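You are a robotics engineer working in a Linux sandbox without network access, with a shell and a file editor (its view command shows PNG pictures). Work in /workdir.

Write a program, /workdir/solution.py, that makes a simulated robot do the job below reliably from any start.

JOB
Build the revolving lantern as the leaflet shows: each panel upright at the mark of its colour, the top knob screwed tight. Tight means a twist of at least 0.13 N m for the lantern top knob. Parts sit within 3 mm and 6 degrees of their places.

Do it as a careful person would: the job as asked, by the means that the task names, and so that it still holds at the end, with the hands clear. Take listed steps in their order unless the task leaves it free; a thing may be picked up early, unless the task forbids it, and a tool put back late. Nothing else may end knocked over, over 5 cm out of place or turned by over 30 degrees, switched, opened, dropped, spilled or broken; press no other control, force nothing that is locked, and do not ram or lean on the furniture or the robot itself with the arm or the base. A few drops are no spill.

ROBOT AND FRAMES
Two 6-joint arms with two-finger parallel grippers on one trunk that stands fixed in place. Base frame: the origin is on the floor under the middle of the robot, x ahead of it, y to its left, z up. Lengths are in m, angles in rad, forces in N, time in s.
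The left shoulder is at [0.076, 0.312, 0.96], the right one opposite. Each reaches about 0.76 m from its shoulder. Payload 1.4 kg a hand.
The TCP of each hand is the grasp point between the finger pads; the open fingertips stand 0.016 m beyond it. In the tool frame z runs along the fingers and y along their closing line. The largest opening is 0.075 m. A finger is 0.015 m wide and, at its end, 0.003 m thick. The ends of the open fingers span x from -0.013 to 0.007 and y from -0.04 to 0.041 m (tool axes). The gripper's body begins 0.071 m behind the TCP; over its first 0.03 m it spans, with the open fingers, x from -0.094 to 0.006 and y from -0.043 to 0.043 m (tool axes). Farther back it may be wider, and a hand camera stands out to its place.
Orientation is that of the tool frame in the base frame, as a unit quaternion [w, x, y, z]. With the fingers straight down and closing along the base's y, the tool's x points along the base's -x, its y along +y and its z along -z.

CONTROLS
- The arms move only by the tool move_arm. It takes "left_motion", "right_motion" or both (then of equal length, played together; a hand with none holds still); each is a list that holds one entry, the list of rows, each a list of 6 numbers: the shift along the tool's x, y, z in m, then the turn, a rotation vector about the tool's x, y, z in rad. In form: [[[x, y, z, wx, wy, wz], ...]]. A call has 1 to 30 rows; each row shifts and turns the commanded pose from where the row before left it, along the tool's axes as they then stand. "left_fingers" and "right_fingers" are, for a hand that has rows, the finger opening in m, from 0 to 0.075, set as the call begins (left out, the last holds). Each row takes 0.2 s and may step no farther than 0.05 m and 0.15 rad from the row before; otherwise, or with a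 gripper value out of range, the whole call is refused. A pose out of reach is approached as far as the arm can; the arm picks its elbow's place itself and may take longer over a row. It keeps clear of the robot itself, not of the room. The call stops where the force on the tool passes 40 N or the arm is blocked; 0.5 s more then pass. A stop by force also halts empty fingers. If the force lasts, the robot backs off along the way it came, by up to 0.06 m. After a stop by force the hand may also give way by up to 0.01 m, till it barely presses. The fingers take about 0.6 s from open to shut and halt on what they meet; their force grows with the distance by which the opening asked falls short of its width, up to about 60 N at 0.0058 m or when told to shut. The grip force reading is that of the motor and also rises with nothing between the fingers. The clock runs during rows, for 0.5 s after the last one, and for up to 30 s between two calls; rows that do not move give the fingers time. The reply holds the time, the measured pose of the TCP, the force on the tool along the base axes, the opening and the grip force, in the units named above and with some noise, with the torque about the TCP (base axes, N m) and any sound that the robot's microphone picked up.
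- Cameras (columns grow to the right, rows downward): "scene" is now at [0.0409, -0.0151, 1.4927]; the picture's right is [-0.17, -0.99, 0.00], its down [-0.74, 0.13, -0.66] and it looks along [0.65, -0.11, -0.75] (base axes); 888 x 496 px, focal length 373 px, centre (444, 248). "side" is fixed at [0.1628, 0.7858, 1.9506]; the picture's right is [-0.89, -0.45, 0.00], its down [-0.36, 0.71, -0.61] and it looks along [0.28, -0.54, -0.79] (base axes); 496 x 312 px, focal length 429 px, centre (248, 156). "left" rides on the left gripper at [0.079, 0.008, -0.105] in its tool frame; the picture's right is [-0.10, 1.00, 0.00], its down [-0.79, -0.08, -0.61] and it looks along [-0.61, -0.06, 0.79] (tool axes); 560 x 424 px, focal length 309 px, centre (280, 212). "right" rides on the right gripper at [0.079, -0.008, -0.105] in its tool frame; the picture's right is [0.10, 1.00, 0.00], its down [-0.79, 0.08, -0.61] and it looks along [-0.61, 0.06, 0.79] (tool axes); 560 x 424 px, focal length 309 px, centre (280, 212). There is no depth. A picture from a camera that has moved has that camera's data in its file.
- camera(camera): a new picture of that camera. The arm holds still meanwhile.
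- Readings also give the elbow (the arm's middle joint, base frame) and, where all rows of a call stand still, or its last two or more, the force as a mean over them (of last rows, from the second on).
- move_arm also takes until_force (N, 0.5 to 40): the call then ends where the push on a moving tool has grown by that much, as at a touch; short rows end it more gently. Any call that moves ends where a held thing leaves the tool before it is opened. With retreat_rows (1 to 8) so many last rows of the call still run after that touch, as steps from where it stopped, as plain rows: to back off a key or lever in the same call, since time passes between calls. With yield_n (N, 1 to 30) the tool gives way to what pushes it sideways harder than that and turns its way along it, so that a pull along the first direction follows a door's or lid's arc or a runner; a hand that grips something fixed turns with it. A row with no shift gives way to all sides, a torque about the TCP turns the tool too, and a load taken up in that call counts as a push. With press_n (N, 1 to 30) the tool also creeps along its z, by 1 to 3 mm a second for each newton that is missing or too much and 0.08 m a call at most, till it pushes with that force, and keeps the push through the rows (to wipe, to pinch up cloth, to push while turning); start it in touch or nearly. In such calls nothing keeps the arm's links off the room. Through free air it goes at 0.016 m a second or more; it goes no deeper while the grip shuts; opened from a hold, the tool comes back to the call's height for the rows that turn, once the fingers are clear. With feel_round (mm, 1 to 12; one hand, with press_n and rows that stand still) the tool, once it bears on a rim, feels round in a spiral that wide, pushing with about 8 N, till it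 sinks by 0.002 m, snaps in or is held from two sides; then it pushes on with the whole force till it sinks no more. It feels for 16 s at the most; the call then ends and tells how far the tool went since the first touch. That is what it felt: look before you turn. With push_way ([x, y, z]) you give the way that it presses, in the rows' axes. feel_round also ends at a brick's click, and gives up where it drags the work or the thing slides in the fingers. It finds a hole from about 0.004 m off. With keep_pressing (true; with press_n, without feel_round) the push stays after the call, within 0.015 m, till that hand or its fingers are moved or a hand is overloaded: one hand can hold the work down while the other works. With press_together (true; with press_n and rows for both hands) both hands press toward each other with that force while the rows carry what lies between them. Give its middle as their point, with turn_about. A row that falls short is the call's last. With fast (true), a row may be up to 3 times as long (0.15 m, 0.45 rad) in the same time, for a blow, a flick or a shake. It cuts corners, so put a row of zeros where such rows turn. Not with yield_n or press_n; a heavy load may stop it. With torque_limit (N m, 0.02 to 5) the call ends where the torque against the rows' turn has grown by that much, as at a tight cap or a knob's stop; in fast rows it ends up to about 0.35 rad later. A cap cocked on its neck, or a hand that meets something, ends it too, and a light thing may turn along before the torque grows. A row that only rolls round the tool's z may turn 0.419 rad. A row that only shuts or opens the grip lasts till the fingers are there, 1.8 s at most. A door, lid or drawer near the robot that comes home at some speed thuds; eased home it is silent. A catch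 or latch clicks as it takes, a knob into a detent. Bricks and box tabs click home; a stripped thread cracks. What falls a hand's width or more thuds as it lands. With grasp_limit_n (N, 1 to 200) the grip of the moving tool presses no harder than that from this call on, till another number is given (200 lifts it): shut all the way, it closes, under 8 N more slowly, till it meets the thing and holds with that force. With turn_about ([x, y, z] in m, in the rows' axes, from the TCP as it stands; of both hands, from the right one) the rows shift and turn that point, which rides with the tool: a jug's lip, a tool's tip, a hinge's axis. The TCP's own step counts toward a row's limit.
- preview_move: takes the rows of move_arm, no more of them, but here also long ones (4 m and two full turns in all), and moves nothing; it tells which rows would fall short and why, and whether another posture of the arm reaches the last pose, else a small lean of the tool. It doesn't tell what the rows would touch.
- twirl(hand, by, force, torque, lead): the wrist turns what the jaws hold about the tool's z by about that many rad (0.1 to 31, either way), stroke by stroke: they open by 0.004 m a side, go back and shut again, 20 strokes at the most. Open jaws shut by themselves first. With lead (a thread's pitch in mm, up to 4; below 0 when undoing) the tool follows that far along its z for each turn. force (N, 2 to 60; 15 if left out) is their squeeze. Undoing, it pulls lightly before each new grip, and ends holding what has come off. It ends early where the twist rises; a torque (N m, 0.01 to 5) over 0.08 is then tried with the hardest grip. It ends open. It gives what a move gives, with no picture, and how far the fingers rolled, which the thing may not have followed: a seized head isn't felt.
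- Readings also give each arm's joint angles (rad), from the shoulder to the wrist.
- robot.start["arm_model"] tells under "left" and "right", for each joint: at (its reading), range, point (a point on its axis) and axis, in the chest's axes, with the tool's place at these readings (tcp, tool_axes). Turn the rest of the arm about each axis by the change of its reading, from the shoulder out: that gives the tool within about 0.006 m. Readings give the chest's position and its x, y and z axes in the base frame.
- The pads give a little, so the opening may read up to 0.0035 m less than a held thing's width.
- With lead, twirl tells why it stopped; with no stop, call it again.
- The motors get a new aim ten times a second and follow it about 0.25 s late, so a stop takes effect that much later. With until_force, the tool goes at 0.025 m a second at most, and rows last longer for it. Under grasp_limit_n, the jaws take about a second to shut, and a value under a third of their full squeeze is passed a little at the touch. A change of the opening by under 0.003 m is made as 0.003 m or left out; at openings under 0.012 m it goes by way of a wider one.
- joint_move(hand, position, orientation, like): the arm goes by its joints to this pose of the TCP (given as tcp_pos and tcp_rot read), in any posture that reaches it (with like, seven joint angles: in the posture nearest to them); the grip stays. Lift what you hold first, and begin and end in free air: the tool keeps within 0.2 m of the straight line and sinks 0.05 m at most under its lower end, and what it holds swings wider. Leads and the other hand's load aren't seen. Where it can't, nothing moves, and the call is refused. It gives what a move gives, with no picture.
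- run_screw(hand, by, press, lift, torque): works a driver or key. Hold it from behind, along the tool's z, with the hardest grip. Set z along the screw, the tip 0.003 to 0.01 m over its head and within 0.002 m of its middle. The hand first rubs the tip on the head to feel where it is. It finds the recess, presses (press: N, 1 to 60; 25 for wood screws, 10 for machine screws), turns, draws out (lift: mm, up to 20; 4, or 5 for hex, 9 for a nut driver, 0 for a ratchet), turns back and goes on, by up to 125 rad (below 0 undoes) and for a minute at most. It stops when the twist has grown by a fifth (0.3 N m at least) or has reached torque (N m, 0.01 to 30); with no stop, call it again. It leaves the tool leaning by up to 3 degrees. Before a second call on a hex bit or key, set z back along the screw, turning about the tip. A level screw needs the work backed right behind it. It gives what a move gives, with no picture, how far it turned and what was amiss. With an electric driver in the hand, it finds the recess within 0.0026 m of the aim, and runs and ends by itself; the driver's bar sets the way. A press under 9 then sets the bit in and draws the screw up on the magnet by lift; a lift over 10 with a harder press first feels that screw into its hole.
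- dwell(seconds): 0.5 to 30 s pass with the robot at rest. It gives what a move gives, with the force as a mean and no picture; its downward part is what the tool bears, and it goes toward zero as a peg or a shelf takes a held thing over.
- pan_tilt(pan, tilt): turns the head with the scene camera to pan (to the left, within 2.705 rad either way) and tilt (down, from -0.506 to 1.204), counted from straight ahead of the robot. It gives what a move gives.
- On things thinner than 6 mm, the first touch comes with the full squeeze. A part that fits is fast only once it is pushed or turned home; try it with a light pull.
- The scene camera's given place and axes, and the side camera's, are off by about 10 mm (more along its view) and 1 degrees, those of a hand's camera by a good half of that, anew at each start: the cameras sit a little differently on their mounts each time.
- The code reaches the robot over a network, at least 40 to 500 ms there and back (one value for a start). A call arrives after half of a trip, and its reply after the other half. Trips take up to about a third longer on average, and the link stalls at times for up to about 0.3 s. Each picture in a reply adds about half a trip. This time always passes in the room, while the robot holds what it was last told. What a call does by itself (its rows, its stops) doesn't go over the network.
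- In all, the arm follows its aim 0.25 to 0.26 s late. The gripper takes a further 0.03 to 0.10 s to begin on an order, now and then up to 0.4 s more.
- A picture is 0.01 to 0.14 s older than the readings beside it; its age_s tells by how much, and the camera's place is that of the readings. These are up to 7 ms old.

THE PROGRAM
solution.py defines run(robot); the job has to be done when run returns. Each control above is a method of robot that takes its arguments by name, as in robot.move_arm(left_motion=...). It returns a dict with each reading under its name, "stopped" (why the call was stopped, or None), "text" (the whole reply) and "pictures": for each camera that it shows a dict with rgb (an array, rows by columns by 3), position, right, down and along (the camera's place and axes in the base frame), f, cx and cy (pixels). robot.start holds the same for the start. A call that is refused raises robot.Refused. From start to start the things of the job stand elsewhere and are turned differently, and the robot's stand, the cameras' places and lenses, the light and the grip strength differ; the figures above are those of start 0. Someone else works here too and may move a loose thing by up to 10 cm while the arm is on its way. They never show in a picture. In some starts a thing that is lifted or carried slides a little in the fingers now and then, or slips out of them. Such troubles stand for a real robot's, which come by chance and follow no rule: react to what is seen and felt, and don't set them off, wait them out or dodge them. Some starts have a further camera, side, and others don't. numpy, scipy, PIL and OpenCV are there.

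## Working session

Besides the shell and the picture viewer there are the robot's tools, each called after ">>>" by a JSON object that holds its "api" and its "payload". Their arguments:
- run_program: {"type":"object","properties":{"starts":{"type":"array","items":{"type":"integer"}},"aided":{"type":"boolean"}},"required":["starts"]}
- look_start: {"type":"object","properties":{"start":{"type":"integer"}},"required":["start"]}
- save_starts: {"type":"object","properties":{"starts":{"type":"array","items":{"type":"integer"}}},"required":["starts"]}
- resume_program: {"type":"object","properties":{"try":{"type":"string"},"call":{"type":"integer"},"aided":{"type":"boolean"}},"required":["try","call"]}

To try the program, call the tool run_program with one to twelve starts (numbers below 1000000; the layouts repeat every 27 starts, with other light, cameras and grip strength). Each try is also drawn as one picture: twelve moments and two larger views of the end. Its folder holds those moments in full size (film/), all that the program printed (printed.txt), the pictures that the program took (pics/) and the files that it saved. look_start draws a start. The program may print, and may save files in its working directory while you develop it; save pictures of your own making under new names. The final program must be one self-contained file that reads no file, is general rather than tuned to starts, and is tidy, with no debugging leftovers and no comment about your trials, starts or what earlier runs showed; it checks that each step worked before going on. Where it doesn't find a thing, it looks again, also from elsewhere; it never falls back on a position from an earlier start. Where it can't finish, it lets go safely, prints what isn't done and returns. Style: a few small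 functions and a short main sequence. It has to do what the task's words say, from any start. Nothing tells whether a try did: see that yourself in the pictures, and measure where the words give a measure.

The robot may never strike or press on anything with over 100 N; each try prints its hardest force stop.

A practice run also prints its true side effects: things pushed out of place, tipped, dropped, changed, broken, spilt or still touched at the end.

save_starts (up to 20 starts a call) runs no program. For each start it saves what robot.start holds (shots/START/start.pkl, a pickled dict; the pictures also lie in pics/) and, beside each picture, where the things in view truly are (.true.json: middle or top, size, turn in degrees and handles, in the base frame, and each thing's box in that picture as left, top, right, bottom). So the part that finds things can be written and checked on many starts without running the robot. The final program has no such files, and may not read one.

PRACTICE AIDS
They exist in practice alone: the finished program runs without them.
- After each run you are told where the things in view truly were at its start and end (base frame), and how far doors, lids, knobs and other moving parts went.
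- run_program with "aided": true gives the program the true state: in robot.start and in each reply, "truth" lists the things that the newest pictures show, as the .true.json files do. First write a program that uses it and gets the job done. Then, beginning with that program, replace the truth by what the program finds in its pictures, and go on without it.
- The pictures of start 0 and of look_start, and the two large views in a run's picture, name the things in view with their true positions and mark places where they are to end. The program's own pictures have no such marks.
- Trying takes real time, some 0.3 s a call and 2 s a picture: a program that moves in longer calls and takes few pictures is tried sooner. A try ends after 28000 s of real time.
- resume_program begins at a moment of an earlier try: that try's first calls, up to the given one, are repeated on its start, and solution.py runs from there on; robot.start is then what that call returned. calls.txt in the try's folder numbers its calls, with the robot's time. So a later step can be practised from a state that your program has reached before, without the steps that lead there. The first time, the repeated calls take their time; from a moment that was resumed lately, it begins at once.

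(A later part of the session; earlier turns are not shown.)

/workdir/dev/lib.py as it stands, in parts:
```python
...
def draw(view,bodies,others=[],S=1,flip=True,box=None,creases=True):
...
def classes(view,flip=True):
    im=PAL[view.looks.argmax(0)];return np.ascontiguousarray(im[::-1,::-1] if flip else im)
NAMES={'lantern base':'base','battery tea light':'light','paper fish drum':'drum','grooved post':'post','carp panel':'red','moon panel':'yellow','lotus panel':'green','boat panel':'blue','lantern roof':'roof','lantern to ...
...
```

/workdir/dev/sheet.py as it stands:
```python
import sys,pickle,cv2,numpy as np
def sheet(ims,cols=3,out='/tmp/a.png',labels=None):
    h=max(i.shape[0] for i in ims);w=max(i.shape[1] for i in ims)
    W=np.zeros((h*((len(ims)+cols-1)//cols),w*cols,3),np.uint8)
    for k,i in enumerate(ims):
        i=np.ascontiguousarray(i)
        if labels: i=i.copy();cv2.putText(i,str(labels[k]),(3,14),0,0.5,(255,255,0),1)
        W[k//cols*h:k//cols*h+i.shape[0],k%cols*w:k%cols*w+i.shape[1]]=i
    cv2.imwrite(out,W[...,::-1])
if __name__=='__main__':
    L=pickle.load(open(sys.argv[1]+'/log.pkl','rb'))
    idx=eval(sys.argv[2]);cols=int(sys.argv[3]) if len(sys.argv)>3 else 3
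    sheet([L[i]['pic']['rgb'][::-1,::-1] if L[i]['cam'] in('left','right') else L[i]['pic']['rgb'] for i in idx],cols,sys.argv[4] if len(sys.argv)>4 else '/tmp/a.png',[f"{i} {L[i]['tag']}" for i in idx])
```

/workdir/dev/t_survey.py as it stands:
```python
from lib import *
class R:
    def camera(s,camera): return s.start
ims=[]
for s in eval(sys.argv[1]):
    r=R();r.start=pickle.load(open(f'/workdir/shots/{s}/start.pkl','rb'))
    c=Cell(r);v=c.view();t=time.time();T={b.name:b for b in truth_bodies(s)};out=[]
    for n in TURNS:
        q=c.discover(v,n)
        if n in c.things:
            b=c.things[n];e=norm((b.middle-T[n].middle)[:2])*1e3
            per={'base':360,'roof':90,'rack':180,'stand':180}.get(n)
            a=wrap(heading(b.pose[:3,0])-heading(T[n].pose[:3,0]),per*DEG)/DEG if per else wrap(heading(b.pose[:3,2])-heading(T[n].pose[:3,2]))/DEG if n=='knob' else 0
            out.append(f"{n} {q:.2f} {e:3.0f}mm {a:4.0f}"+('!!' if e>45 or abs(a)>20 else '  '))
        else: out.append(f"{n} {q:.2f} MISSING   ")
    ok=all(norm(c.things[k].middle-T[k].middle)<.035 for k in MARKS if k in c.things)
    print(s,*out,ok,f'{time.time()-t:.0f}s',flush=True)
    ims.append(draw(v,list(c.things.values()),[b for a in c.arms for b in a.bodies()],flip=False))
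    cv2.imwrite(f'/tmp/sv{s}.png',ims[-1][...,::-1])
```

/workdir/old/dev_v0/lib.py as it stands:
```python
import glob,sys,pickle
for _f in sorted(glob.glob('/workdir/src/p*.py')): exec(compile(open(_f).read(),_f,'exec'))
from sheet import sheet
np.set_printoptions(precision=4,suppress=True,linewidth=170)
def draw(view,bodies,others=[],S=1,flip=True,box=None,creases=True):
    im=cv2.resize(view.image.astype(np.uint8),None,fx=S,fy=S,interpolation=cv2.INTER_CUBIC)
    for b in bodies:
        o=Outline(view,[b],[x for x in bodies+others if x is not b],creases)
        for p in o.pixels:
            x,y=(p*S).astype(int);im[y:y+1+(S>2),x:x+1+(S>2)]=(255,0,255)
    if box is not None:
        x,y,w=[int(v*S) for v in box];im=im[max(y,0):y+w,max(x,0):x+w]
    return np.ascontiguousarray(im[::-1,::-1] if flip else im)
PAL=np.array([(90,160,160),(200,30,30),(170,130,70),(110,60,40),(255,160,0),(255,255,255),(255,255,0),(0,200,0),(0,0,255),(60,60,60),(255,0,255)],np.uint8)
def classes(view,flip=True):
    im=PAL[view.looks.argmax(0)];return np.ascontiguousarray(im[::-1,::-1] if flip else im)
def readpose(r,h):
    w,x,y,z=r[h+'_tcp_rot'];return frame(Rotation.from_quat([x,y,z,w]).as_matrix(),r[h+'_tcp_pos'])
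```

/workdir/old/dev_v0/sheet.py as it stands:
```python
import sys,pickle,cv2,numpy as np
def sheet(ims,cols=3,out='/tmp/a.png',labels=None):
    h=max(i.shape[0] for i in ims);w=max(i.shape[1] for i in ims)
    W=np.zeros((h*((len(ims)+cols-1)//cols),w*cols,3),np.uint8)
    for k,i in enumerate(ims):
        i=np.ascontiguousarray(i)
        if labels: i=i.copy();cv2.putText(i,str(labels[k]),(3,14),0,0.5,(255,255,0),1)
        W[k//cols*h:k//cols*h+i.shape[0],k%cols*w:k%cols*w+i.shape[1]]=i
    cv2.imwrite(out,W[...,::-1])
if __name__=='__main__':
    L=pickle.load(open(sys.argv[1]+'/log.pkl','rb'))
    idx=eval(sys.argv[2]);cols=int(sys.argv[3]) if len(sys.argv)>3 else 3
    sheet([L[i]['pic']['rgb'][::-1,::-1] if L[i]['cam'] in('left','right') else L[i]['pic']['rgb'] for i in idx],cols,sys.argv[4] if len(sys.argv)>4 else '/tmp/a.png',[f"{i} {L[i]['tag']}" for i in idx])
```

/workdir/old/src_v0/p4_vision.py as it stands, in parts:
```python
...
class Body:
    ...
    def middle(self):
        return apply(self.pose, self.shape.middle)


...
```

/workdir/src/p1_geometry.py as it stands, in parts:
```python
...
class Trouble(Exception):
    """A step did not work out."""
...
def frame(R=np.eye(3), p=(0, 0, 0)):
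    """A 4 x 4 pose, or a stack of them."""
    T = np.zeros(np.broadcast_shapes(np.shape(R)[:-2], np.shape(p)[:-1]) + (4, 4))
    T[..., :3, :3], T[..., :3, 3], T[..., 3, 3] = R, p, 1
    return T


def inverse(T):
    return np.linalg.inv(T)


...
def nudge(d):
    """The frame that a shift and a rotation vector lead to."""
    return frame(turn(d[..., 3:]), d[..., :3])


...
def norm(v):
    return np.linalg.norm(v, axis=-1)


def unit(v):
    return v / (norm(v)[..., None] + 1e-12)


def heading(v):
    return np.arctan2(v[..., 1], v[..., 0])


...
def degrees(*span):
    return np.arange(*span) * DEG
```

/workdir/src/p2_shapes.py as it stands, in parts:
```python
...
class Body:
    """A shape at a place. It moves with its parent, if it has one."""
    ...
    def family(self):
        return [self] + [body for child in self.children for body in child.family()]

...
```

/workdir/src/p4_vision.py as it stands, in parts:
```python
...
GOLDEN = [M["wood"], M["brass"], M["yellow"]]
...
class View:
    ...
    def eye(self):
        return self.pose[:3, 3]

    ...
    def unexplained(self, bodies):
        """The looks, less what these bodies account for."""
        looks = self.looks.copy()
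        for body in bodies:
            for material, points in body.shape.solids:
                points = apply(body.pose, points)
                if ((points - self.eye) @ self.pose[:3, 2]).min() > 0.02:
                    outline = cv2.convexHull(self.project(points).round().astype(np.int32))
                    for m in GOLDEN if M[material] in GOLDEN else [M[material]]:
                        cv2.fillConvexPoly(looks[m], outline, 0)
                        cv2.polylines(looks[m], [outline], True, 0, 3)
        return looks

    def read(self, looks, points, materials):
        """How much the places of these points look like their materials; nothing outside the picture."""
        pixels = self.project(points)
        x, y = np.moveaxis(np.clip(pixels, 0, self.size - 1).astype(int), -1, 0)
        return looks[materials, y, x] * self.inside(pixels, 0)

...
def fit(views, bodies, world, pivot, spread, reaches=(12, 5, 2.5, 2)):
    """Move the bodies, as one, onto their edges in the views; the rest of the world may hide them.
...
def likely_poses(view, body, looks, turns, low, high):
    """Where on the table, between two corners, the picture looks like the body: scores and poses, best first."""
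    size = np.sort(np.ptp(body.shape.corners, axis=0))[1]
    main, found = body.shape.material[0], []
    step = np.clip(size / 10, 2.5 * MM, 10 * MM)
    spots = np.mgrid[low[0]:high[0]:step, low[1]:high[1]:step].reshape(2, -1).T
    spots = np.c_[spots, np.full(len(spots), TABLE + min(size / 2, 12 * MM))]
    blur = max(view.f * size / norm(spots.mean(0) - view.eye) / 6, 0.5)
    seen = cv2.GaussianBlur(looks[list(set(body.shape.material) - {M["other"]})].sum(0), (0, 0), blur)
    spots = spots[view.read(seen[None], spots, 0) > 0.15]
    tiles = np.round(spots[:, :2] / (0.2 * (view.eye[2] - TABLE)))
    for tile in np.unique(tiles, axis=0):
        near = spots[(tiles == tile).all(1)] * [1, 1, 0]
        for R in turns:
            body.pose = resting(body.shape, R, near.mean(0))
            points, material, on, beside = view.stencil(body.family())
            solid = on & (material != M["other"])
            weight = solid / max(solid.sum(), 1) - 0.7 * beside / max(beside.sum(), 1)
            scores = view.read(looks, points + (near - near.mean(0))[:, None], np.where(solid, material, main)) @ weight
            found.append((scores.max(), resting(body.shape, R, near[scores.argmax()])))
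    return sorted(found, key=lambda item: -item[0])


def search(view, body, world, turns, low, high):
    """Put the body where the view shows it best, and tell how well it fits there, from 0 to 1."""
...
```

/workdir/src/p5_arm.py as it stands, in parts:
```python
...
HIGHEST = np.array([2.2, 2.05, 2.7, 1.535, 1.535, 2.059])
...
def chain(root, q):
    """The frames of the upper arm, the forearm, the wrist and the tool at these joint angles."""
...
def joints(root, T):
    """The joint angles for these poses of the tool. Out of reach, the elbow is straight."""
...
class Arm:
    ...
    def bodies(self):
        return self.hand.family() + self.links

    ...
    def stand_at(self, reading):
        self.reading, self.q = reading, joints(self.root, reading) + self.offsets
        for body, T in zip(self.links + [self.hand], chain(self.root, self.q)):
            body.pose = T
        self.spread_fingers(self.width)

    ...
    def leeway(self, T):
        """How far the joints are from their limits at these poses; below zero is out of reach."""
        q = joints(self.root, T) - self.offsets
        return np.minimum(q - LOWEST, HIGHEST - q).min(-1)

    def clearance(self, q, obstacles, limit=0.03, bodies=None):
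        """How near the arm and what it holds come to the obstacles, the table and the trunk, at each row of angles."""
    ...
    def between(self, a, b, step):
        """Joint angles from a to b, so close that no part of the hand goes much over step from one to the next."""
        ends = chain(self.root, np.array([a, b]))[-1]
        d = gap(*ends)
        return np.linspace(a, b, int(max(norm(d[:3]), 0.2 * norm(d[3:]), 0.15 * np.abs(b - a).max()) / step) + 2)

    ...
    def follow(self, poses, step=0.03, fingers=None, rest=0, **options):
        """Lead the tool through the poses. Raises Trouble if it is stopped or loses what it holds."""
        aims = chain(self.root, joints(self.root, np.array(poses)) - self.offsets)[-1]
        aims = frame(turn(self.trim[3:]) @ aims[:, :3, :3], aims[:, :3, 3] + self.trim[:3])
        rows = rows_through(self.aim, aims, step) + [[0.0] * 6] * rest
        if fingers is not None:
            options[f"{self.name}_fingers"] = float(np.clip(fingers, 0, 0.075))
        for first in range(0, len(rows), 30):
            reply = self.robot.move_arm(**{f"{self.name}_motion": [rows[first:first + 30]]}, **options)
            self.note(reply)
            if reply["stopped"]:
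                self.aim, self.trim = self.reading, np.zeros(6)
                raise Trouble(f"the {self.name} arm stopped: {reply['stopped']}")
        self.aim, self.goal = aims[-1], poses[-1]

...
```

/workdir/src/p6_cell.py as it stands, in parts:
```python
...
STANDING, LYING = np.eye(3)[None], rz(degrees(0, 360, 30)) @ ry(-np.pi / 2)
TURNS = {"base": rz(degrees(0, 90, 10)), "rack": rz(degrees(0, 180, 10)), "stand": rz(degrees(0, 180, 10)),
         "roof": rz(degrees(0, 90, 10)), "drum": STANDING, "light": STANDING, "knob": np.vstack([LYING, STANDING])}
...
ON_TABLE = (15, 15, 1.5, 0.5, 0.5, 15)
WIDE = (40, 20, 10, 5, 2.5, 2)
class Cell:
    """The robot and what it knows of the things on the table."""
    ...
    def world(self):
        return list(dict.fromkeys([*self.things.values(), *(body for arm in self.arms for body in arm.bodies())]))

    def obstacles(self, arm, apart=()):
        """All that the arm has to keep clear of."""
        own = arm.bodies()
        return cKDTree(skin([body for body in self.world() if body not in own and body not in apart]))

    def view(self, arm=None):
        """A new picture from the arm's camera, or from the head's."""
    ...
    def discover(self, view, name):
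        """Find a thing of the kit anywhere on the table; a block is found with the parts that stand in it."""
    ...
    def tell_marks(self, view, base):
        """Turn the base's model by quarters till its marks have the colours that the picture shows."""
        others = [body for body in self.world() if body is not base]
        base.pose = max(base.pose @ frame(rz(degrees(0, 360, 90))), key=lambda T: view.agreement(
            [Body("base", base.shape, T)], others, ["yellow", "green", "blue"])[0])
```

View /tmp/a.png

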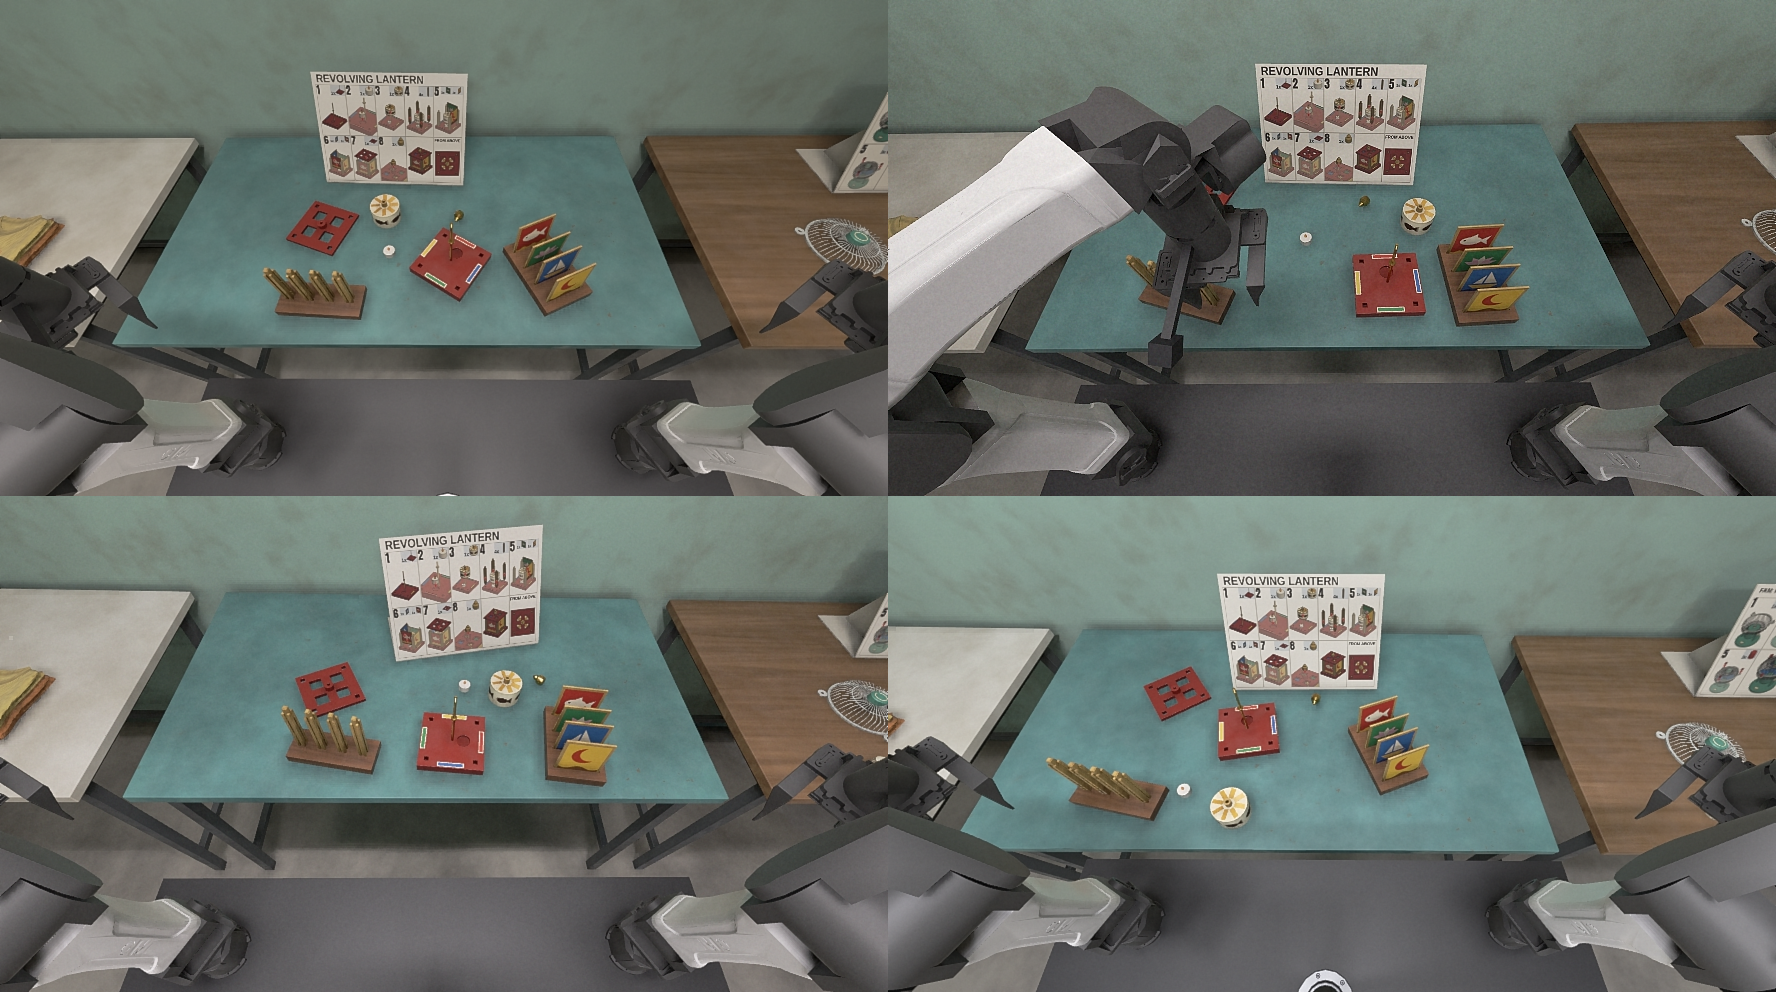

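```bash
cd /workdir; python3 - <<'EOF'
s=open('src/p4_vision.py').read()
s=s.replace('''        """The looks, less what these bodies account for."""''','''        """The looks, with what these bodies account for made to look like the table."""''')
s=s.replace('''                    for m in GOLDEN if M[material] in GOLDEN else [M[material]]:
                        cv2.fillConvexPoly(looks[m], outline, 0)
                        cv2.polylines(looks[m], [outline], True, 0, 3)
        return looks''','''                    for m in GOLDEN if M[material] in GOLDEN else [M[material]]:
                        cv2.fillConvexPoly(looks[m], outline, 0)
                        cv2.polylines(looks[m], [outline], True, 0, 3)
        looks[M["table"]] = np.minimum(looks[M["table"]] + (self.looks - looks).sum(0), 1)
        return looks''')
s=s.replace('''            weight = solid / max(solid.sum(), 1) - 0.7 * beside / max(beside.sum(), 1)
            scores = view.read(looks, points + (near - near.mean(0))[:, None], np.where(solid, material, main)) @ weight
            found.append''','''            points = points + (near - near.mean(0))[:, None]
            within, around = (mask / max(mask.sum(), 1) for mask in (solid, beside))
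            scores = view.read(looks, points, np.where(solid, material, main)) @ (within - 0.5 * around)
            scores *= 0.3 + 0.7 * view.read(looks, points, M["table"]) @ around
            found.append''')
open('src/p4_vision.py','w').write(s)
s=open('src/p6_cell.py').read()
s=s.replace('''"rack": rz(degrees(0, 180, 10)), "stand": rz(degrees(0, 180, 10)),''','''"stand": rz(degrees(0, 180, 10)), "rack": rz(degrees(0, 180, 10)),''')
open('src/p6_cell.py','w').write(s)
s=open('dev/t_survey.py').read()
s=s.replace("r.start=pickle.load(open(f'/workdir/shots/{s}/start.pkl','rb'))","r.start=pickle.load(open(f'/workdir/shots/{s}/start.pkl' if len(sys.argv)<3 else f'/workdir/runs/007_start{s}/parked.pkl','rb'))")
s=s.replace("c=Cell(r);","c=Cell(r);c.things={};")
s=s.replace("abs(a)>20 else","(abs(a)>20 and n!='knob') else").replace(" {a:4.0f}\"+"," \"+")
open('dev/t_survey.py','w').write(s)
EOF
cd dev; (python3 t_survey.py "[1,2,4,5,7,12,13,15,20,21,23,24]" p > /tmp/o1 2>&1 &) ; python3 t_survey.py "[0,3,6,8,9,10,11,14,16,17,18,19,22,25,26]" > /tmp/o2 2>&1; cat /tmp/o1; echo; cat /tmp/o2
```

```text
1 base 0.76  13mm    stand 0.75  15mm    rack 0.55  10mm    roof 0.87  20mm    drum 0.60  19mm    light 0.70  17mm    knob 0.66  20mm    True 5s
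2 base 0.66  14mm    stand 0.79  11mm    rack 0.46  19mm    roof 0.85  15mm    drum 0.68  17mm    light 0.83  15mm    knob 0.63  17mm    True 5s
4 base 0.62   3mm    stand 0.81   6mm    rack 0.49   2mm    roof 0.88  11mm    drum 0.62   4mm    light 0.81   4mm    knob 0.62   2mm    True 5s
5 base 0.73  19mm    stand 0.80  25mm    rack 0.42  14mm    roof 0.74  35mm    drum 0.62  22mm    light 0.72  16mm    knob 0.65  25mm    True 5s
7 base 0.74  13mm    stand 0.77  14mm    rack 0.41  11mm    roof 0.88  13mm    drum 0.62  11mm    light 0.77  12mm    knob 0.62  10mm    True 5s
12 base 0.70   4mm    stand 0.52   8mm    rack 0.55   8mm    roof 0.26 MISSING    drum 0.63   4mm    light 0.84   5mm    knob 0.69   9mm    True 5s
13 base 0.65   6mm    stand 0.77   6mm    rack 0.49  10mm    roof 0.83   5mm    drum 0.66  11mm    light 0.81   8mm    knob 0.72   9mm    True 5s
15 base 0.79   7mm    stand 0.75  11mm    rack 0.41   8mm    roof 0.90  20mm    drum 0.62  14mm    light 0.81  16mm    knob 0.68  13mm    True 5s
20 base 0.67  15mm    stand 0.67  18mm    rack 0.50  20mm    roof 0.46  16mm    drum 0.62  20mm    light 0.79  14mm    knob 0.63  18mm    True 5s
21 base 0.78  27mm    stand 0.74  27mm    rack 0.50  32mm    roof 0.81  27mm    drum 0.66  30mm    light 0.65  29mm    knob 0.00 MISSING    True 5s
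23 base 0.66  10mm    stand 0.79  11mm    rack 0.47  17mm    roof 0.87  11mm    drum 0.44 527mm !! light 0.86  10mm    knob 0.63  11mm    True 5s
24 base 0.62  26mm    stand 0.82  29mm    rack 0.59  21mm    roof 0.78  34mm    drum 0.60  23mm    light 0.79  26mm    knob 0.61  35mm    True 7s

0 base 0.59  14mm    stand 0.69  15mm    rack 0.48  16mm    roof 0.83  24mm    drum 0.72  20mm    light 0.78  13mm    knob 0.68  13mm    True 5s
3 base 0.63   4mm    stand 0.72   7mm    rack 0.57   3mm    roof 0.00 MISSING    drum 0.63   1mm    light 0.68   9mm    knob 0.63   8mm    True 4s
6 base 0.64  20mm    stand 0.75  22mm    rack 0.27 MISSING    roof 0.80  27mm    drum 0.57  27mm    light 0.79  24mm    knob 0.00 MISSING    True 5s
8 base 0.68  13mm    stand 0.67  20mm    rack 0.42  13mm    roof 0.20 MISSING    drum 0.66  14mm    light 0.76  19mm    knob 0.66  13mm    True 4s
9 base 0.78   6mm    stand 0.76   8mm    rack 0.42   2mm    roof 0.95  10mm    drum 0.63  10mm    light 0.76   9mm    knob 0.68  11mm    True 5s
10 base 0.65  20mm    stand 0.79  17mm    rack 0.47  24mm    roof 0.87  21mm    drum 0.69  23mm    light 0.75  21mm    knob 0.64  26mm    True 5s
11 base 0.69  19mm    stand 0.80  20mm    rack 0.34  64mm !! roof 0.84  26mm    drum 0.71  21mm    light 0.82  22mm    knob 0.70  25mm    False 5s
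14 base 0.72   8mm    stand 0.73  11mm    rack 0.51   9mm    roof 0.51  45mm !! drum 0.56   9mm    light 0.69   6mm    knob 0.00 MISSING    True 5s
16 base 0.56  28mm    stand 0.83  32mm    rack 0.57  28mm    roof 0.83  40mm    drum 0.58  30mm    light 0.74  31mm    knob 0.62  29mm    True 5s
17 base 0.60  19mm    stand 0.77  19mm    rack 0.61  19mm    roof 0.85  22mm    drum 0.59  21mm    light 0.65  21mm    knob 0.60  15mm    True 5s
18 base 0.65  14mm    stand 0.78  11mm    rack 0.58  18mm    roof 0.23 MISSING    drum 0.66  15mm    light 0.71  12mm    knob 0.68  16mm    True 5s
19 base 0.66  16mm    stand 0.73  18mm    rack 0.43  16mm    roof 0.41  19mm    drum 0.66  17mm    light 0.72  18mm    knob 0.67   9mm    True 5s
22 base 0.57   7mm    stand 0.78   8mm    rack 0.58   5mm    roof 0.81  12mm    drum 0.54   8mm    light 0.65   5mm    knob 0.62   4mm    True 5s
25 base 0.66   6mm    stand 0.75   4mm    rack 0.52   9mm    roof 0.21 MISSING    drum 0.72   6mm    light 0.76   4mm    knob 0.61  10mm    True 4s
26 base 0.76  19mm    stand 0.70  23mm    rack 0.52  16mm    roof 0.81  36mm    drum 0.69  24mm    light 0.71  21mm    knob 0.62  24mm    True 5s
```

```bash
cd /workdir/dev; cat > /tmp/t.py <<'EOF'
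import sys;sys.path.insert(0,'/workdir/dev')
from lib import *
class R:
    def camera(s,camera): return s.start
r=R();r.start=pickle.load(open('/workdir/runs/007_start21/parked.pkl','rb'))
c=Cell(r);v=c.view()
for n in list(TURNS)[:-1]: c.discover(v,n)
L=v.unexplained(c.world())
b=Body('knob',SHAPES['knob']);print([(round(s,2),p[:3,3]) for s,p in likely_poses(v,b,L,TURNS['knob'],*TABLE_TOP)[:3]])
z=lambda im:cv2.resize(np.ascontiguousarray(im[150:230,490:610]),None,fx=4,fy=4,interpolation=cv2.INTER_NEAREST)
g=lambda a:np.dstack([np.clip(a*255,0,255).astype(np.uint8)]*3)
sheet([z(draw(v,list(c.things.values()),flip=False)),z(classes(v,False)),z(g(v.looks[M['brass']])),z(g(L[M['brass']]))],2,'/tmp/a.png')
EOF
python3 /tmp/t.py
```

```text
[(np.float64(0.42), array([ 0.6913, -0.1897,  0.74  ])), (np.float64(0.39), array([ 0.6774, -0.1923,  0.7527])), (np.float64(0.39), array([ 0.6821, -0.1865,  0.7527]))]
```

View /tmp/a.png

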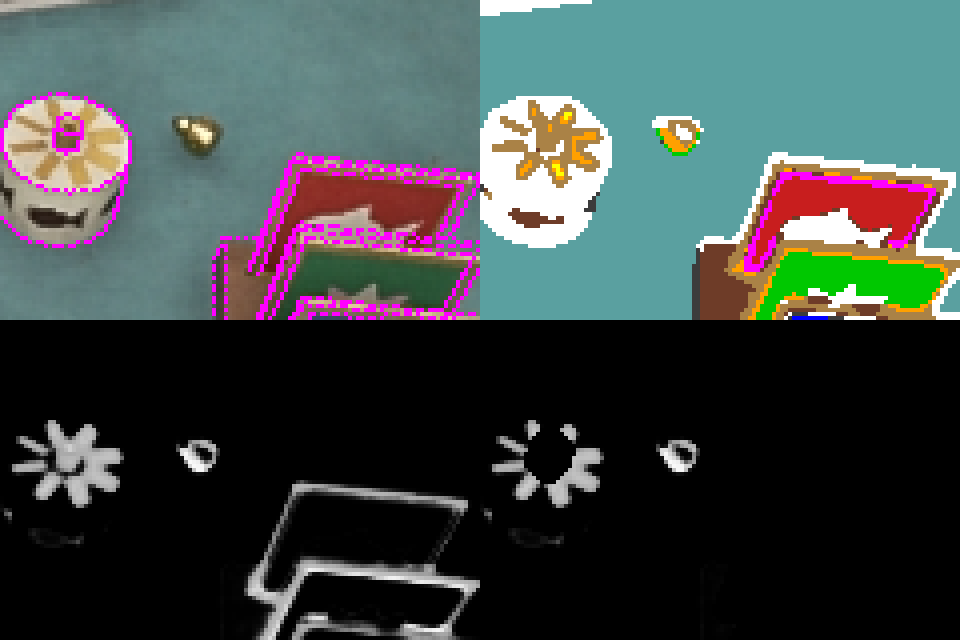

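```bash
cd /workdir; python3 - <<'EOF'
s=open('src/p4_vision.py').read()
s=s.replace('''for m in GOLDEN if M[material] in GOLDEN else [M[material]]:''','''for m in {M[material], *GOLDEN, M["white" if body.name in MARKS else material]}:''')
open('src/p4_vision.py','w').write(s)

s=open('src/p5_arm.py').read()
s=s.replace('''            if reply["stopped"]:
                self.aim, self.trim = self.reading, np.zeros(6)
                raise Trouble(f"the {self.name} arm stopped: {reply['stopped']}")
        self.aim, self.goal = aims[-1], poses[-1]''','''            if reply["stopped"] or "short" in reply["text"]:
                print(reply["text"].split("head pan")[-1])
                self.aim, self.trim = self.reading, np.zeros(6)
                raise Trouble(f"the {self.name} arm stopped: {reply['stopped'] or 'out of reach'}")
        self.aim, self.goal = aims[-1], poses[-1]

    def pass_through(self, route, **options):
        """Follow a chain of joint angles."""
        q = np.vstack([self.between(a, b, 0.04)[1:] for a, b in zip(route, route[1:])])
        self.trim = np.zeros(6)
        self.follow(chain(self.root, q)[-1], 0.045, **options)''')
open('src/p5_arm.py','w').write(s)

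s=open('src/p6_cell.py').read()
s=s.rstrip('\n')+'''

    def travel(self, arm, goal, margin=0.015, **options):
        route = arm.route(goal, self.obstacles(arm), margin)
        if route is None:
            raise Trouble(f"the {arm.name} arm finds no free way")
        arm.pass_through(route, **options)

    def parking(self, arm):
        return np.array([SIDE[arm.name], -0.15, 1.75, 1.42, 0, 0])

    def park(self, arm):
        if np.abs(arm.q - self.parking(arm)).max() > 0.15:
            self.travel(arm, chain(arm.root, self.parking(arm))[-1], 0.025)

    def vantages(self, arm, point, near, far, margin):
        """Poses of the tool, clear of things, from which its camera sees the point."""
        random = np.random.default_rng(len(self.tints) + int(1e4 * abs(arm.q.sum())))
        ways = unit(random.normal(size=(4000, 3)) * [1, 1, 0] + UP * random.uniform(0.3, 2, (4000, 1)))
        R = rz(heading(ways)) @ ry(np.pi + np.arccos(ways[:, 2])) @ rz(random.uniform(-np.pi, np.pi, 4000)) @ ry(0.39)
        T = frame(R, point + ways * random.uniform(near, far, (4000, 1)) - R @ arm.mount[:3, 3])
        T = T[(arm.leeway(T) > 0.1) & (norm(T[:, :2, 3] - arm.root[:2]) > 0.2) & (T[:, 0, 3] > 0.18)][:150]
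        return T[arm.clearance(joints(arm.root, T), self.obstacles(arm), margin) >= margin] if len(T) else T

    def locate(self, view, body, spread=ON_TABLE, reaches=(24, 12, 5, 2.5, 2), around=0.13):
        """Fit a thing on the table to the view; if it isn't where it was, search round there. True if found."""
        before = body.pose
        share, count, self.information = fit([view], body.family(), self.world(), frame(p=body.middle), spread, reaches)
        if share < 0.55 or count < 8:
            body.pose = before
            if search(view, body, self.world(), TURNS[body.name], *(body.middle[:2] + [[-around], [around]])) > 0.3:
                if body.name == "base":
                    self.tell_marks(view, body)
                share, count, self.information = fit([view], body.family(), self.world(), frame(p=body.middle), spread, reaches)
        self.share = share
        if share < 0.45 or count < 8:
            body.pose = before
            return False
        return True


def survey(cell):
    """Swing the arms aside and find the kit in the head's picture."""
    for arm in cell.arms:
        raised = np.minimum(arm.q + [0, -0.2, 0, 0.05, 0, 0], HIGHEST - 0.06)
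        arm.pass_through([arm.q, raised, cell.parking(arm)])
    cell.robot.pan_tilt(pan=0, tilt=1.0)
    view = cell.view()
    for name in TURNS:
        cell.discover(view, name)
    return view


def solve_calibration(cell, shots, mounts, first_guess):
    """Set the joints' offsets, the cameras' mounts and the base's place so that all pictures of the base agree."""
    def unpack(x):
        return frame(rz(x[-1]) @ first_guess[:3, :3], first_guess[:3, 3] + [x[-3], x[-2], 0]), x[:-3].reshape(2, 2, 6)

    def misses(x):
        base, per_arm = unpack(x)
        rows = [x[-3:] / [0.02, 0.02, 0.03], (per_arm[:, 0] / [0.02, 0.03, 0.03, 0.03, 0.03, 0.07]).ravel()]
        rows += [weight @ per_arm[k, 1] for k, (_, weight) in enumerate(mounts)]
        for k, q, seen, weight in shots:
            camera = chain(cell.arms[k].root, q + per_arm[k, 0])[-1] @ mounts[k][0] @ nudge(per_arm[k, 1])
            rows.append(weight @ gap(camera @ seen, base))
        return np.concatenate(rows)

    x = least_squares(misses, np.zeros(27), loss="soft_l1", f_scale=2, x_scale=0.01).x
    cell.things["base"].pose, per_arm = unpack(x)
    for arm, (offsets, mount), (first_mount, _) in zip(cell.arms, per_arm, mounts):
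        arm.offsets, arm.mount = offsets, first_mount @ nudge(mount)
        arm.stand_at(arm.reading)
    return misses(x)[27:].reshape(-1, 6)


def whitener(information, floor):
    """The matrix that turns a miss into standard deviations; floor (mm, degrees) is what a fit can't do better than."""
    covariance = 0.25 * np.linalg.inv(information + np.eye(6)) + np.diag(np.repeat(np.multiply(floor, [MM, DEG]), 3) ** 2)
    return np.linalg.cholesky(np.linalg.inv(covariance)).T


def find_mount(cell, arm, view):
    """Where the camera truly sits on the hand, by the fingers in its picture, and how well that is known."""
    pose, spread = arm.pose, (4, 4, 9, 0.4, 0.4, 0.4)
    _, _, information = fit([view], [arm.hand, *arm.fingers], arm.bodies(), view.pose, spread, (30, 15, 8, 4, 2.5))
    mount = inverse(arm.pose) @ view.pose
    arm.hand.pose = pose
    return mount, whitener(information + 0.25 * np.diag((np.array(spread) * np.repeat([MM, DEG], 3)) ** -2), (0.3, 0.02))


def calibrate(cell):
    """Look at the base from several sides with each hand, to learn how the readings differ from the truth."""
    base, shots, views = cell.things["base"], [], []
    first_guess, mounts = base.pose, [(arm.mount, np.eye(6) * 100) for arm in cell.arms]
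    for k, arm in enumerate(cell.arms):
        poses = cell.vantages(arm, base.pose[:3, 3] + 0.04 * UP, 0.26, 0.44, 0.055)
        chosen = [np.argmin(norm(joints(arm.root, poses) - arm.q))]
        for _ in range(4):
            q = joints(arm.root, poses) * [2, 2, 2, 1, 1, 0.6]
            chosen.append(np.argmax(norm(q[:, None] - q[chosen]).min(1)))
        poses = list(poses[chosen])
        while poses:
            cell.travel(arm, poses.pop(np.argmin(norm(joints(arm.root, np.array(poses)) - arm.q))), 0.045, fingers=0.075)
            view = cell.view(arm)
            if len(poses) == 4:
                mounts[k] = find_mount(cell, arm, view)
                arm.mount = mounts[k][0]
                view.pose = arm.pose @ arm.mount
            if cell.locate(view, base, (25, 25, 25, 4, 4, 5), WIDE):
                to_middle = np.kron(np.eye(2), base.pose[:3, :3])
                to_middle[:3, 3:] = np.cross(base.pose[:3, :3].T, base.middle - base.pose[:3, 3]).T
                weight = whitener(to_middle.T @ cell.information @ to_middle, (1, 0.15))
                shots.append((k, arm.q - arm.offsets, inverse(view.pose) @ base.pose, weight))
                views.append(view)
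                misses = solve_calibration(cell, shots, mounts, first_guess)
            else:
                print("no base", cell.share)
        cell.park(arm)
    print("calibration", misses.round(1), [(arm.offsets / DEG).round(1) for arm in cell.arms], base.pose[:3, 3], heading(base.pose[:3, 0]) / DEG)
    for view, (k, q, _, _) in zip(views, shots):
        view.pose = chain(cell.arms[k].root, q + cell.arms[k].offsets)[-1] @ cell.arms[k].mount
    return views


'''
open('src/p6_cell.py','w').write(s)
EOF
cd dev; python3 t_survey.py "[21,23]" p
cat > /workdir/dev/spy.py <<'EOF'
"""records pictures, model state and calls of a run for later study"""
import pickle,time,numpy as np
class Spy:
    def __init__(s,robot): s.r=robot;s.start=robot.start;s.Refused=robot.Refused;s.n=0;s.truth=None;s.t=0
    def __getattr__(s,name):
        f=getattr(s.r,name)
        def g(**k):
            r=f(**k);s.n+=1;s.last=r
            if r.get('truth'): s.truth=r['truth']
            s.t=r.get('time_s',s.t)
            return r
        return g
EOF
cat > /workdir/solution.py <<'EOF'
import sys;sys.path.insert(0,'/workdir/dev')
from lib import *
from spy import Spy
def run(robot):
    robot=Spy(robot)
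    c=Cell(robot);t0=time.time()
    head=survey(c);T={NAMES[t['name']]:t for t in robot.truth}
    views=calibrate(c)
    print(robot.n,robot.t,time.time()-t0)
    for n in TURNS:
        b=c.things[n];e0=b.middle-T[n]['centre']
        sh=fit(views,b.family(),[x for x in c.things.values()],frame(p=b.middle),ON_TABLE,(24,12,5,2.5,2))[:2]
        print(n,(e0*1e3).round(1),((b.middle-T[n]['centre'])*1e3).round(1),np.round(sh,2))
    sheet([draw(v,list(c.things.values())) for v in views],4,'cal.png')
EOF
```

```text
21 base 0.78  27mm    stand 0.74  27mm    rack 0.50  32mm    roof 0.81  27mm    drum 0.66  30mm    light 0.65  29mm    knob 0.53  36mm    True 4s
23 base 0.66  10mm    stand 0.79  11mm    rack 0.47  17mm    roof 0.87  11mm    drum 0.44 527mm !! light 0.86  10mm    knob 0.63  11mm    True 4s
```

>>> {"api": "run_program", "payload": {"starts": [0,18], "aided": true}}

```text
start 0: the program ran to its end; ended at 78 s after 28 calls; force stops 0; side effects: none; picture: runs/008_start0/film.png
truly, at the start (base frame, m): lantern base middle [0.485, 0.062, 0.83], turned -62.0 degrees; battery tea light middle [0.353, -0.097, 0.755], turned 109.0 degrees; paper fish drum middle [0.589, -0.144, 0.774], turned -162.0 degrees; grooved post middle [0.438, 0.391, 0.824], turned -72.0 degrees; grooved post middle [0.453, 0.345, 0.824], turned -72.0 degrees; grooved post middle [0.468, 0.3, 0.824], turned -72.0 degrees; grooved post middle [0.482, 0.254, 0.824], turned -72.0 degrees; carp panel middle [0.553, -0.344, 0.805], turned -97.0 degrees; moon panel middle [0.404, -0.325, 0.805], turned -97.0 degrees; lotus panel middle [0.5, -0.337, 0.805], turned -97.0 degrees; boat panel middle [0.454, -0.331, 0.805], turned -97.0 degrees; lantern roof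 middle [0.71, 0.321, 0.752], turned -47.0 degrees; lantern top knob middle [0.448, -0.138, 0.753], turned -6.0 degrees; slotted block middle [0.477, -0.334, 0.753], turned -97.0 degrees; post block middle [0.46, 0.323, 0.752], turned -72.0 degrees
truly, at the end (base frame, m): lantern base middle [0.485, 0.062, 0.83], turned -62.0 degrees; battery tea light middle [0.353, -0.097, 0.755], turned 109.0 degrees; paper fish drum middle [0.589, -0.144, 0.774], turned -162.0 degrees; grooved post middle [0.438, 0.391, 0.824], turned -72.0 degrees; grooved post middle [0.453, 0.345, 0.824], turned -72.0 degrees; grooved post middle [0.468, 0.3, 0.824], turned -72.0 degrees; grooved post middle [0.482, 0.254, 0.824], turned -72.0 degrees; carp panel middle [0.553, -0.344, 0.805], turned -97.0 degrees; moon panel middle [0.404, -0.325, 0.805], turned -97.0 degrees; lotus panel middle [0.5, -0.337, 0.805], turned -97.0 degrees; boat panel middle [0.454, -0.331, 0.805], turned -97.0 degrees; lantern roof middle [0.71, 0.321, 0.752], turned -47.0 degrees; lantern top knob middle [0.448, -0.138, 0.753], turned -6.0 degrees; post block middle [0.46, 0.323, 0.752], turned -72.0 degrees; slotted block middle [0.477, -0.334, 0.753], turned -97.0 degrees
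calibration [[-2.7  2.2 -0.3 -2.5 -0.5 -2.2]
 [-3.4 -0.8 -2.7 -2.   2.3 -2.3]
 [-0.8  0.4  3.4 -0.2 -1.9 -2.1]
 [ 2.3 -0.1 -0.4 -4.7 -2.1 -0.3]
 [-1.2  0.9  1.4 -4.1  0.2 -0. ]
 [ 3.9 -1.  -1.6 -3.9 -1.9  2.7]
 [ 3.4  0.7  3.2 -1.7  0.2  0.7]
 [-0.6 -1.5  0.9 -1.2  3.6  0.6]
 [ 1.7 -3.8  2.8 -3.4  0.9  1.6]
 [-0.8  1.4 -0.5 -0.7  1.9  0.6]] [array([ 0.6,  0.2,  0. ,  0.4,  0.4, -5.4]), array([-0.1,  0.9, -0.9,  0.9,  0.2,  6.6])] [0.4845 0.0638 0.7376] -61.63789994128886
28 77.8 128.75465416908264
base [ 1.8  2.4 -2.6] [ 1.3  1.1 -0.2] [   0.52 2271.71]
stand [-16.7   8.1  -3.5] [-2.5 -0.1 -5.4] [   0.56 1732.43]
rack [-4.9 18.4 -3.1] [2.8 1.8 4.3] [  0.41 368.07]
roof [-25.6  10.5  -1.8] [-4.2  1.7 -9.6] [  0.68 648.8 ]
drum [-13.6  19.8  -0.6] [ 0.   5.7 -4.9] [  0.52 280.42]
light [-8.6 13.9  0.4] [2.  5.8 6.4] [ 0.3  86.27]
knob [-2.5 16.   3.5] [4.7 4.4 7.4] [ 0.46 73.13]

start 18: the program crashed; ended at 78 s after 27 calls; force stops 0; side effects: none; picture: runs/008_start18/film.png
truly, at the start (base frame, m): lantern base middle [0.573, 0.136, 0.83], turned 114.0 degrees; battery tea light middle [0.428, 0.101, 0.755], turned 12.0 degrees; paper fish drum middle [0.49, -0.053, 0.774], turned 157.0 degrees; grooved post middle [0.332, 0.381, 0.824], turned -70.0 degrees; grooved post middle [0.349, 0.336, 0.824], turned -70.0 degrees; grooved post middle [0.365, 0.291, 0.824], turned -70.0 degrees; grooved post middle [0.382, 0.246, 0.824], turned -70.0 degrees; carp panel middle [0.58, -0.251, 0.805], turned -57.0 degrees; moon panel middle [0.454, -0.332, 0.805], turned -57.0 degrees; lotus panel middle [0.535, -0.28, 0.805], turned -57.0 degrees; boat panel middle [0.496, -0.305, 0.805], turned -57.0 degrees; lantern roof middle [0.569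, 0.388, 0.752], turned 42.0 degrees; lantern top knob middle [0.62, -0.09, 0.753], turned 168.0 degrees; post block middle [0.357, 0.314, 0.752], turned -70.0 degrees; slotted block middle [0.515, -0.293, 0.753], turned -57.0 degrees
truly, at the end (base frame, m): lantern base middle [0.589, 0.19, 0.83], turned 118.0 degrees; battery tea light middle [0.428, 0.101, 0.755], turned 12.0 degrees; paper fish drum middle [0.49, -0.053, 0.774], turned 157.0 degrees; grooved post middle [0.332, 0.381, 0.824], turned -70.0 degrees; grooved post middle [0.349, 0.336, 0.824], turned -70.0 degrees; grooved post middle [0.365, 0.291, 0.824], turned -70.0 degrees; grooved post middle [0.382, 0.246, 0.824], turned -70.0 degrees; carp panel middle [0.58, -0.251, 0.805], turned -57.0 degrees; moon panel middle [0.454, -0.332, 0.805], turned -57.0 degrees; lotus panel middle [0.535, -0.28, 0.805], turned -57.0 degrees; boat panel middle [0.496, -0.305, 0.805], turned -57.0 degrees; lantern roof middle [0.569, 0.388, 0.752], turned 42.0 degrees; lantern top knob middle [0.62, -0.09, 0.753], turned 168.0 degrees; post block middle [0.357, 0.314, 0.752], turned -70.0 degrees
calibration [[ 46.1 -34.4   1.2   1.7   1.4  24.6]
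 [ -0.4  -0.4  -0.6   0.7   0.1  -2.1]
 [ -0.5   2.5   1.7   0.1   0.6  -2.3]
 [  5.3   0.   -0.3  -1.3  -2.3  -1.3]
 [ -1.8   0.4  -0.4  -1.2   1.1  -0.4]
 [ -4.7  -0.1   2.9   0.5   0.9  -0.3]
 [  0.4   1.6  -0.5   3.4  -0.8   2.5]
 [ -0.5  -1.7   1.    0.   -1.3  -0.5]
 [  4.2   0.4  -1.2  -0.1   0.3   2.6]
 [ -2.1   0.7  -0.1   1.3   2.3   0.1]] [array([-1.5,  0.4, -0.6, -0.4,  0.9, -1.5]), array([-1.6,  0.7,  0.3,  3.2,  0.5, -1.2])] [0.59   0.1782 0.7389] 116.98350811556851
27 78.0 125.68965816497803
base [17.5 42.2 -1.3] [16.7 42.9  0.1] [   0.52 2146.79]
stand [-0.1 10.6 -1.3] [ 2.   0.9 -4.1] [  0.22 406.24]
Traceback (most recent call last):
  File "solution.py", line 11, in run
    b=c.things[n];e0=b.middle-T[n]['centre']
                              ~^^^
KeyError: 'rack'
```

```bash
cd /workdir; cat runs/008_start18/calls.txt | head -12; ls runs/008_start18 runs/008_start18/film | head -30
```

```text
1 3.0 s move_arm
2 6.1 s move_arm
3 7.3 s pan_tilt
4 7.5 s camera
5 17.3 s move_arm
6 17.5 s camera
7 22.3 s move_arm
8 22.5 s camera
9 25.8 s move_arm
10 26.1 s camera
11 33.4 s move_arm
12 35.7 s move_arm
runs/008_start18:
calls.txt
film
film.png
pics
printed.txt
solution.py

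runs/008_start18/film:
00_0s.png
01_6s.png
02_7s.png
03_17s.png
04_22s.png
05_33s.png
06_45s.png
07_50s.png
08_59s.png
09_67s.png
10_78s.png
11_78s.png
```

View /workdir/runs/008_start18/film.png

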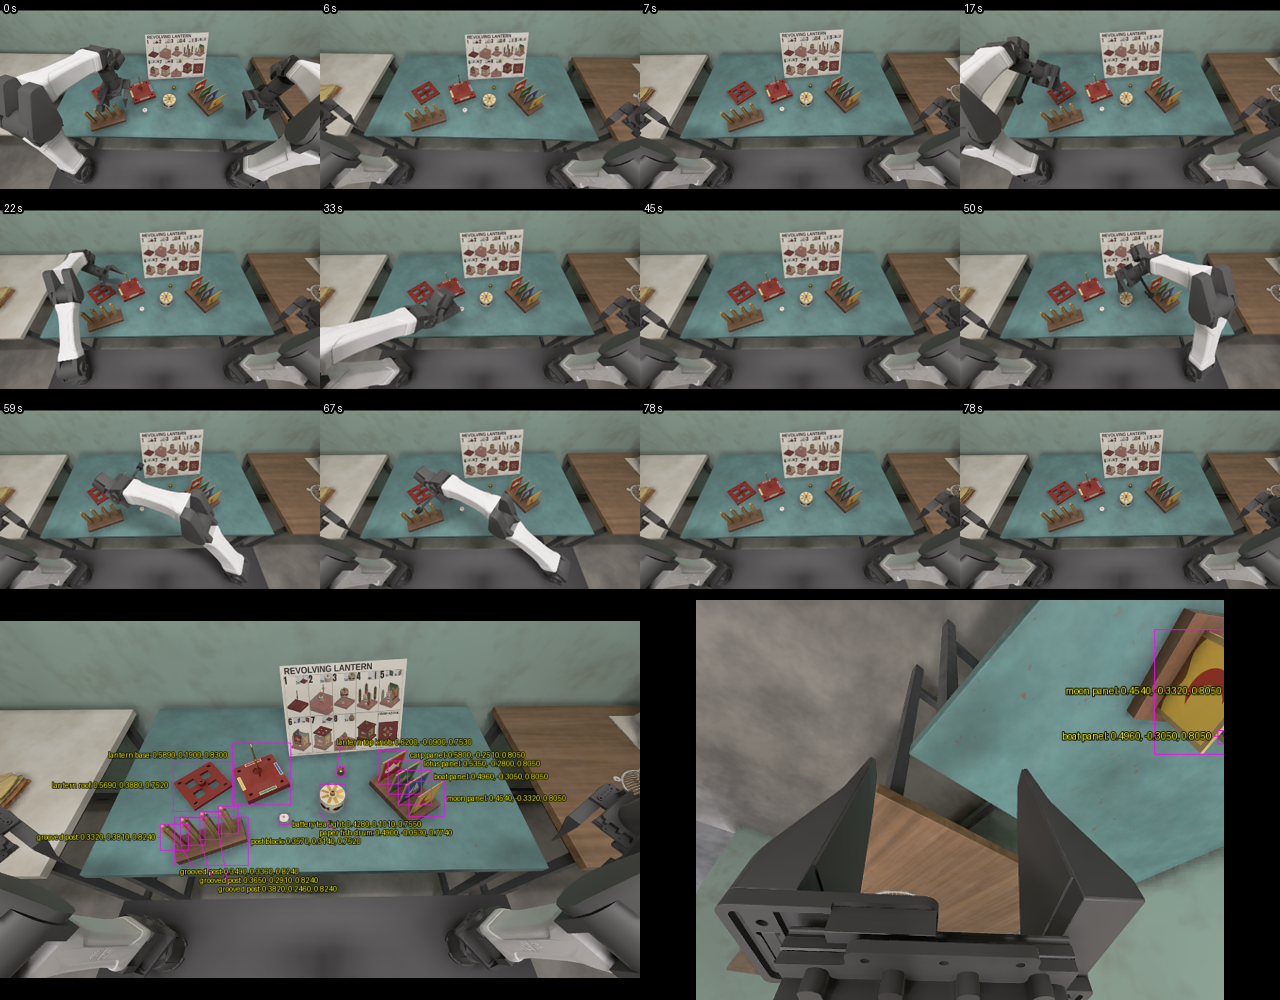

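```bash
cd /workdir; python3 - <<'EOF'
s=open('src/p6_cell.py').read()
s=s.replace("return frame(rz(x[-1]) @ first_guess[:3, :3], first_guess[:3, 3] + [x[-3], x[-2], 0]), x[:-3].reshape(2, 2, 6)",
"return frame(rz(heading(first_guess[:3, 0]) + x[-1]), [*first_guess[:2, 3] + x[-3:-1], TABLE]), x[:-3].reshape(2, 2, 6)")
s=s.replace("0.045, fingers=0.075)","0.045, fingers=0.075, rest=1)")
s=s.replace("""    print("calibration", misses.round(1),""","""    cell.shots, cell.mounts = shots, mounts
    print("calibration", np.sqrt((misses ** 2).mean(0)).round(1), np.abs(misses).max().round(1),""")
open('src/p6_cell.py','w').write(s)
EOF
cat > /workdir/solution.py <<'EOF'
import sys;sys.path.insert(0,'/workdir/dev')
from lib import *
from spy import Spy
def run(robot):
    robot=Spy(robot)
    c=Cell(robot);t0=time.time()
    head=survey(c);T={NAMES[t['name']]:t for t in robot.truth}
    views=calibrate(c)
    print(robot.n,robot.t,time.time()-t0)
    pickle.dump(dict(shots=c.shots,mounts=c.mounts,base=c.things['base'].pose,ims=[v.image.astype(np.uint8) for v in views],poses=[v.pose for v in views],f=[v.f for v in views]),open('cal.pkl','wb'))
    for n in TURNS:
        if n not in T: continue
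        b=c.things[n];e0=b.middle-T[n]['centre']
        sh=fit(views,b.family(),[x for x in c.things.values()],frame(p=b.middle),ON_TABLE,(24,12,5,2.5,2))[:2]
        print(n,(e0*1e3).round(1),((b.middle-T[n]['centre'])*1e3).round(1),np.round(sh,2))
    sheet([draw(v,list(c.things.values())) for v in views],4,'cal.png')
EOF
```

```text
(no output)
```

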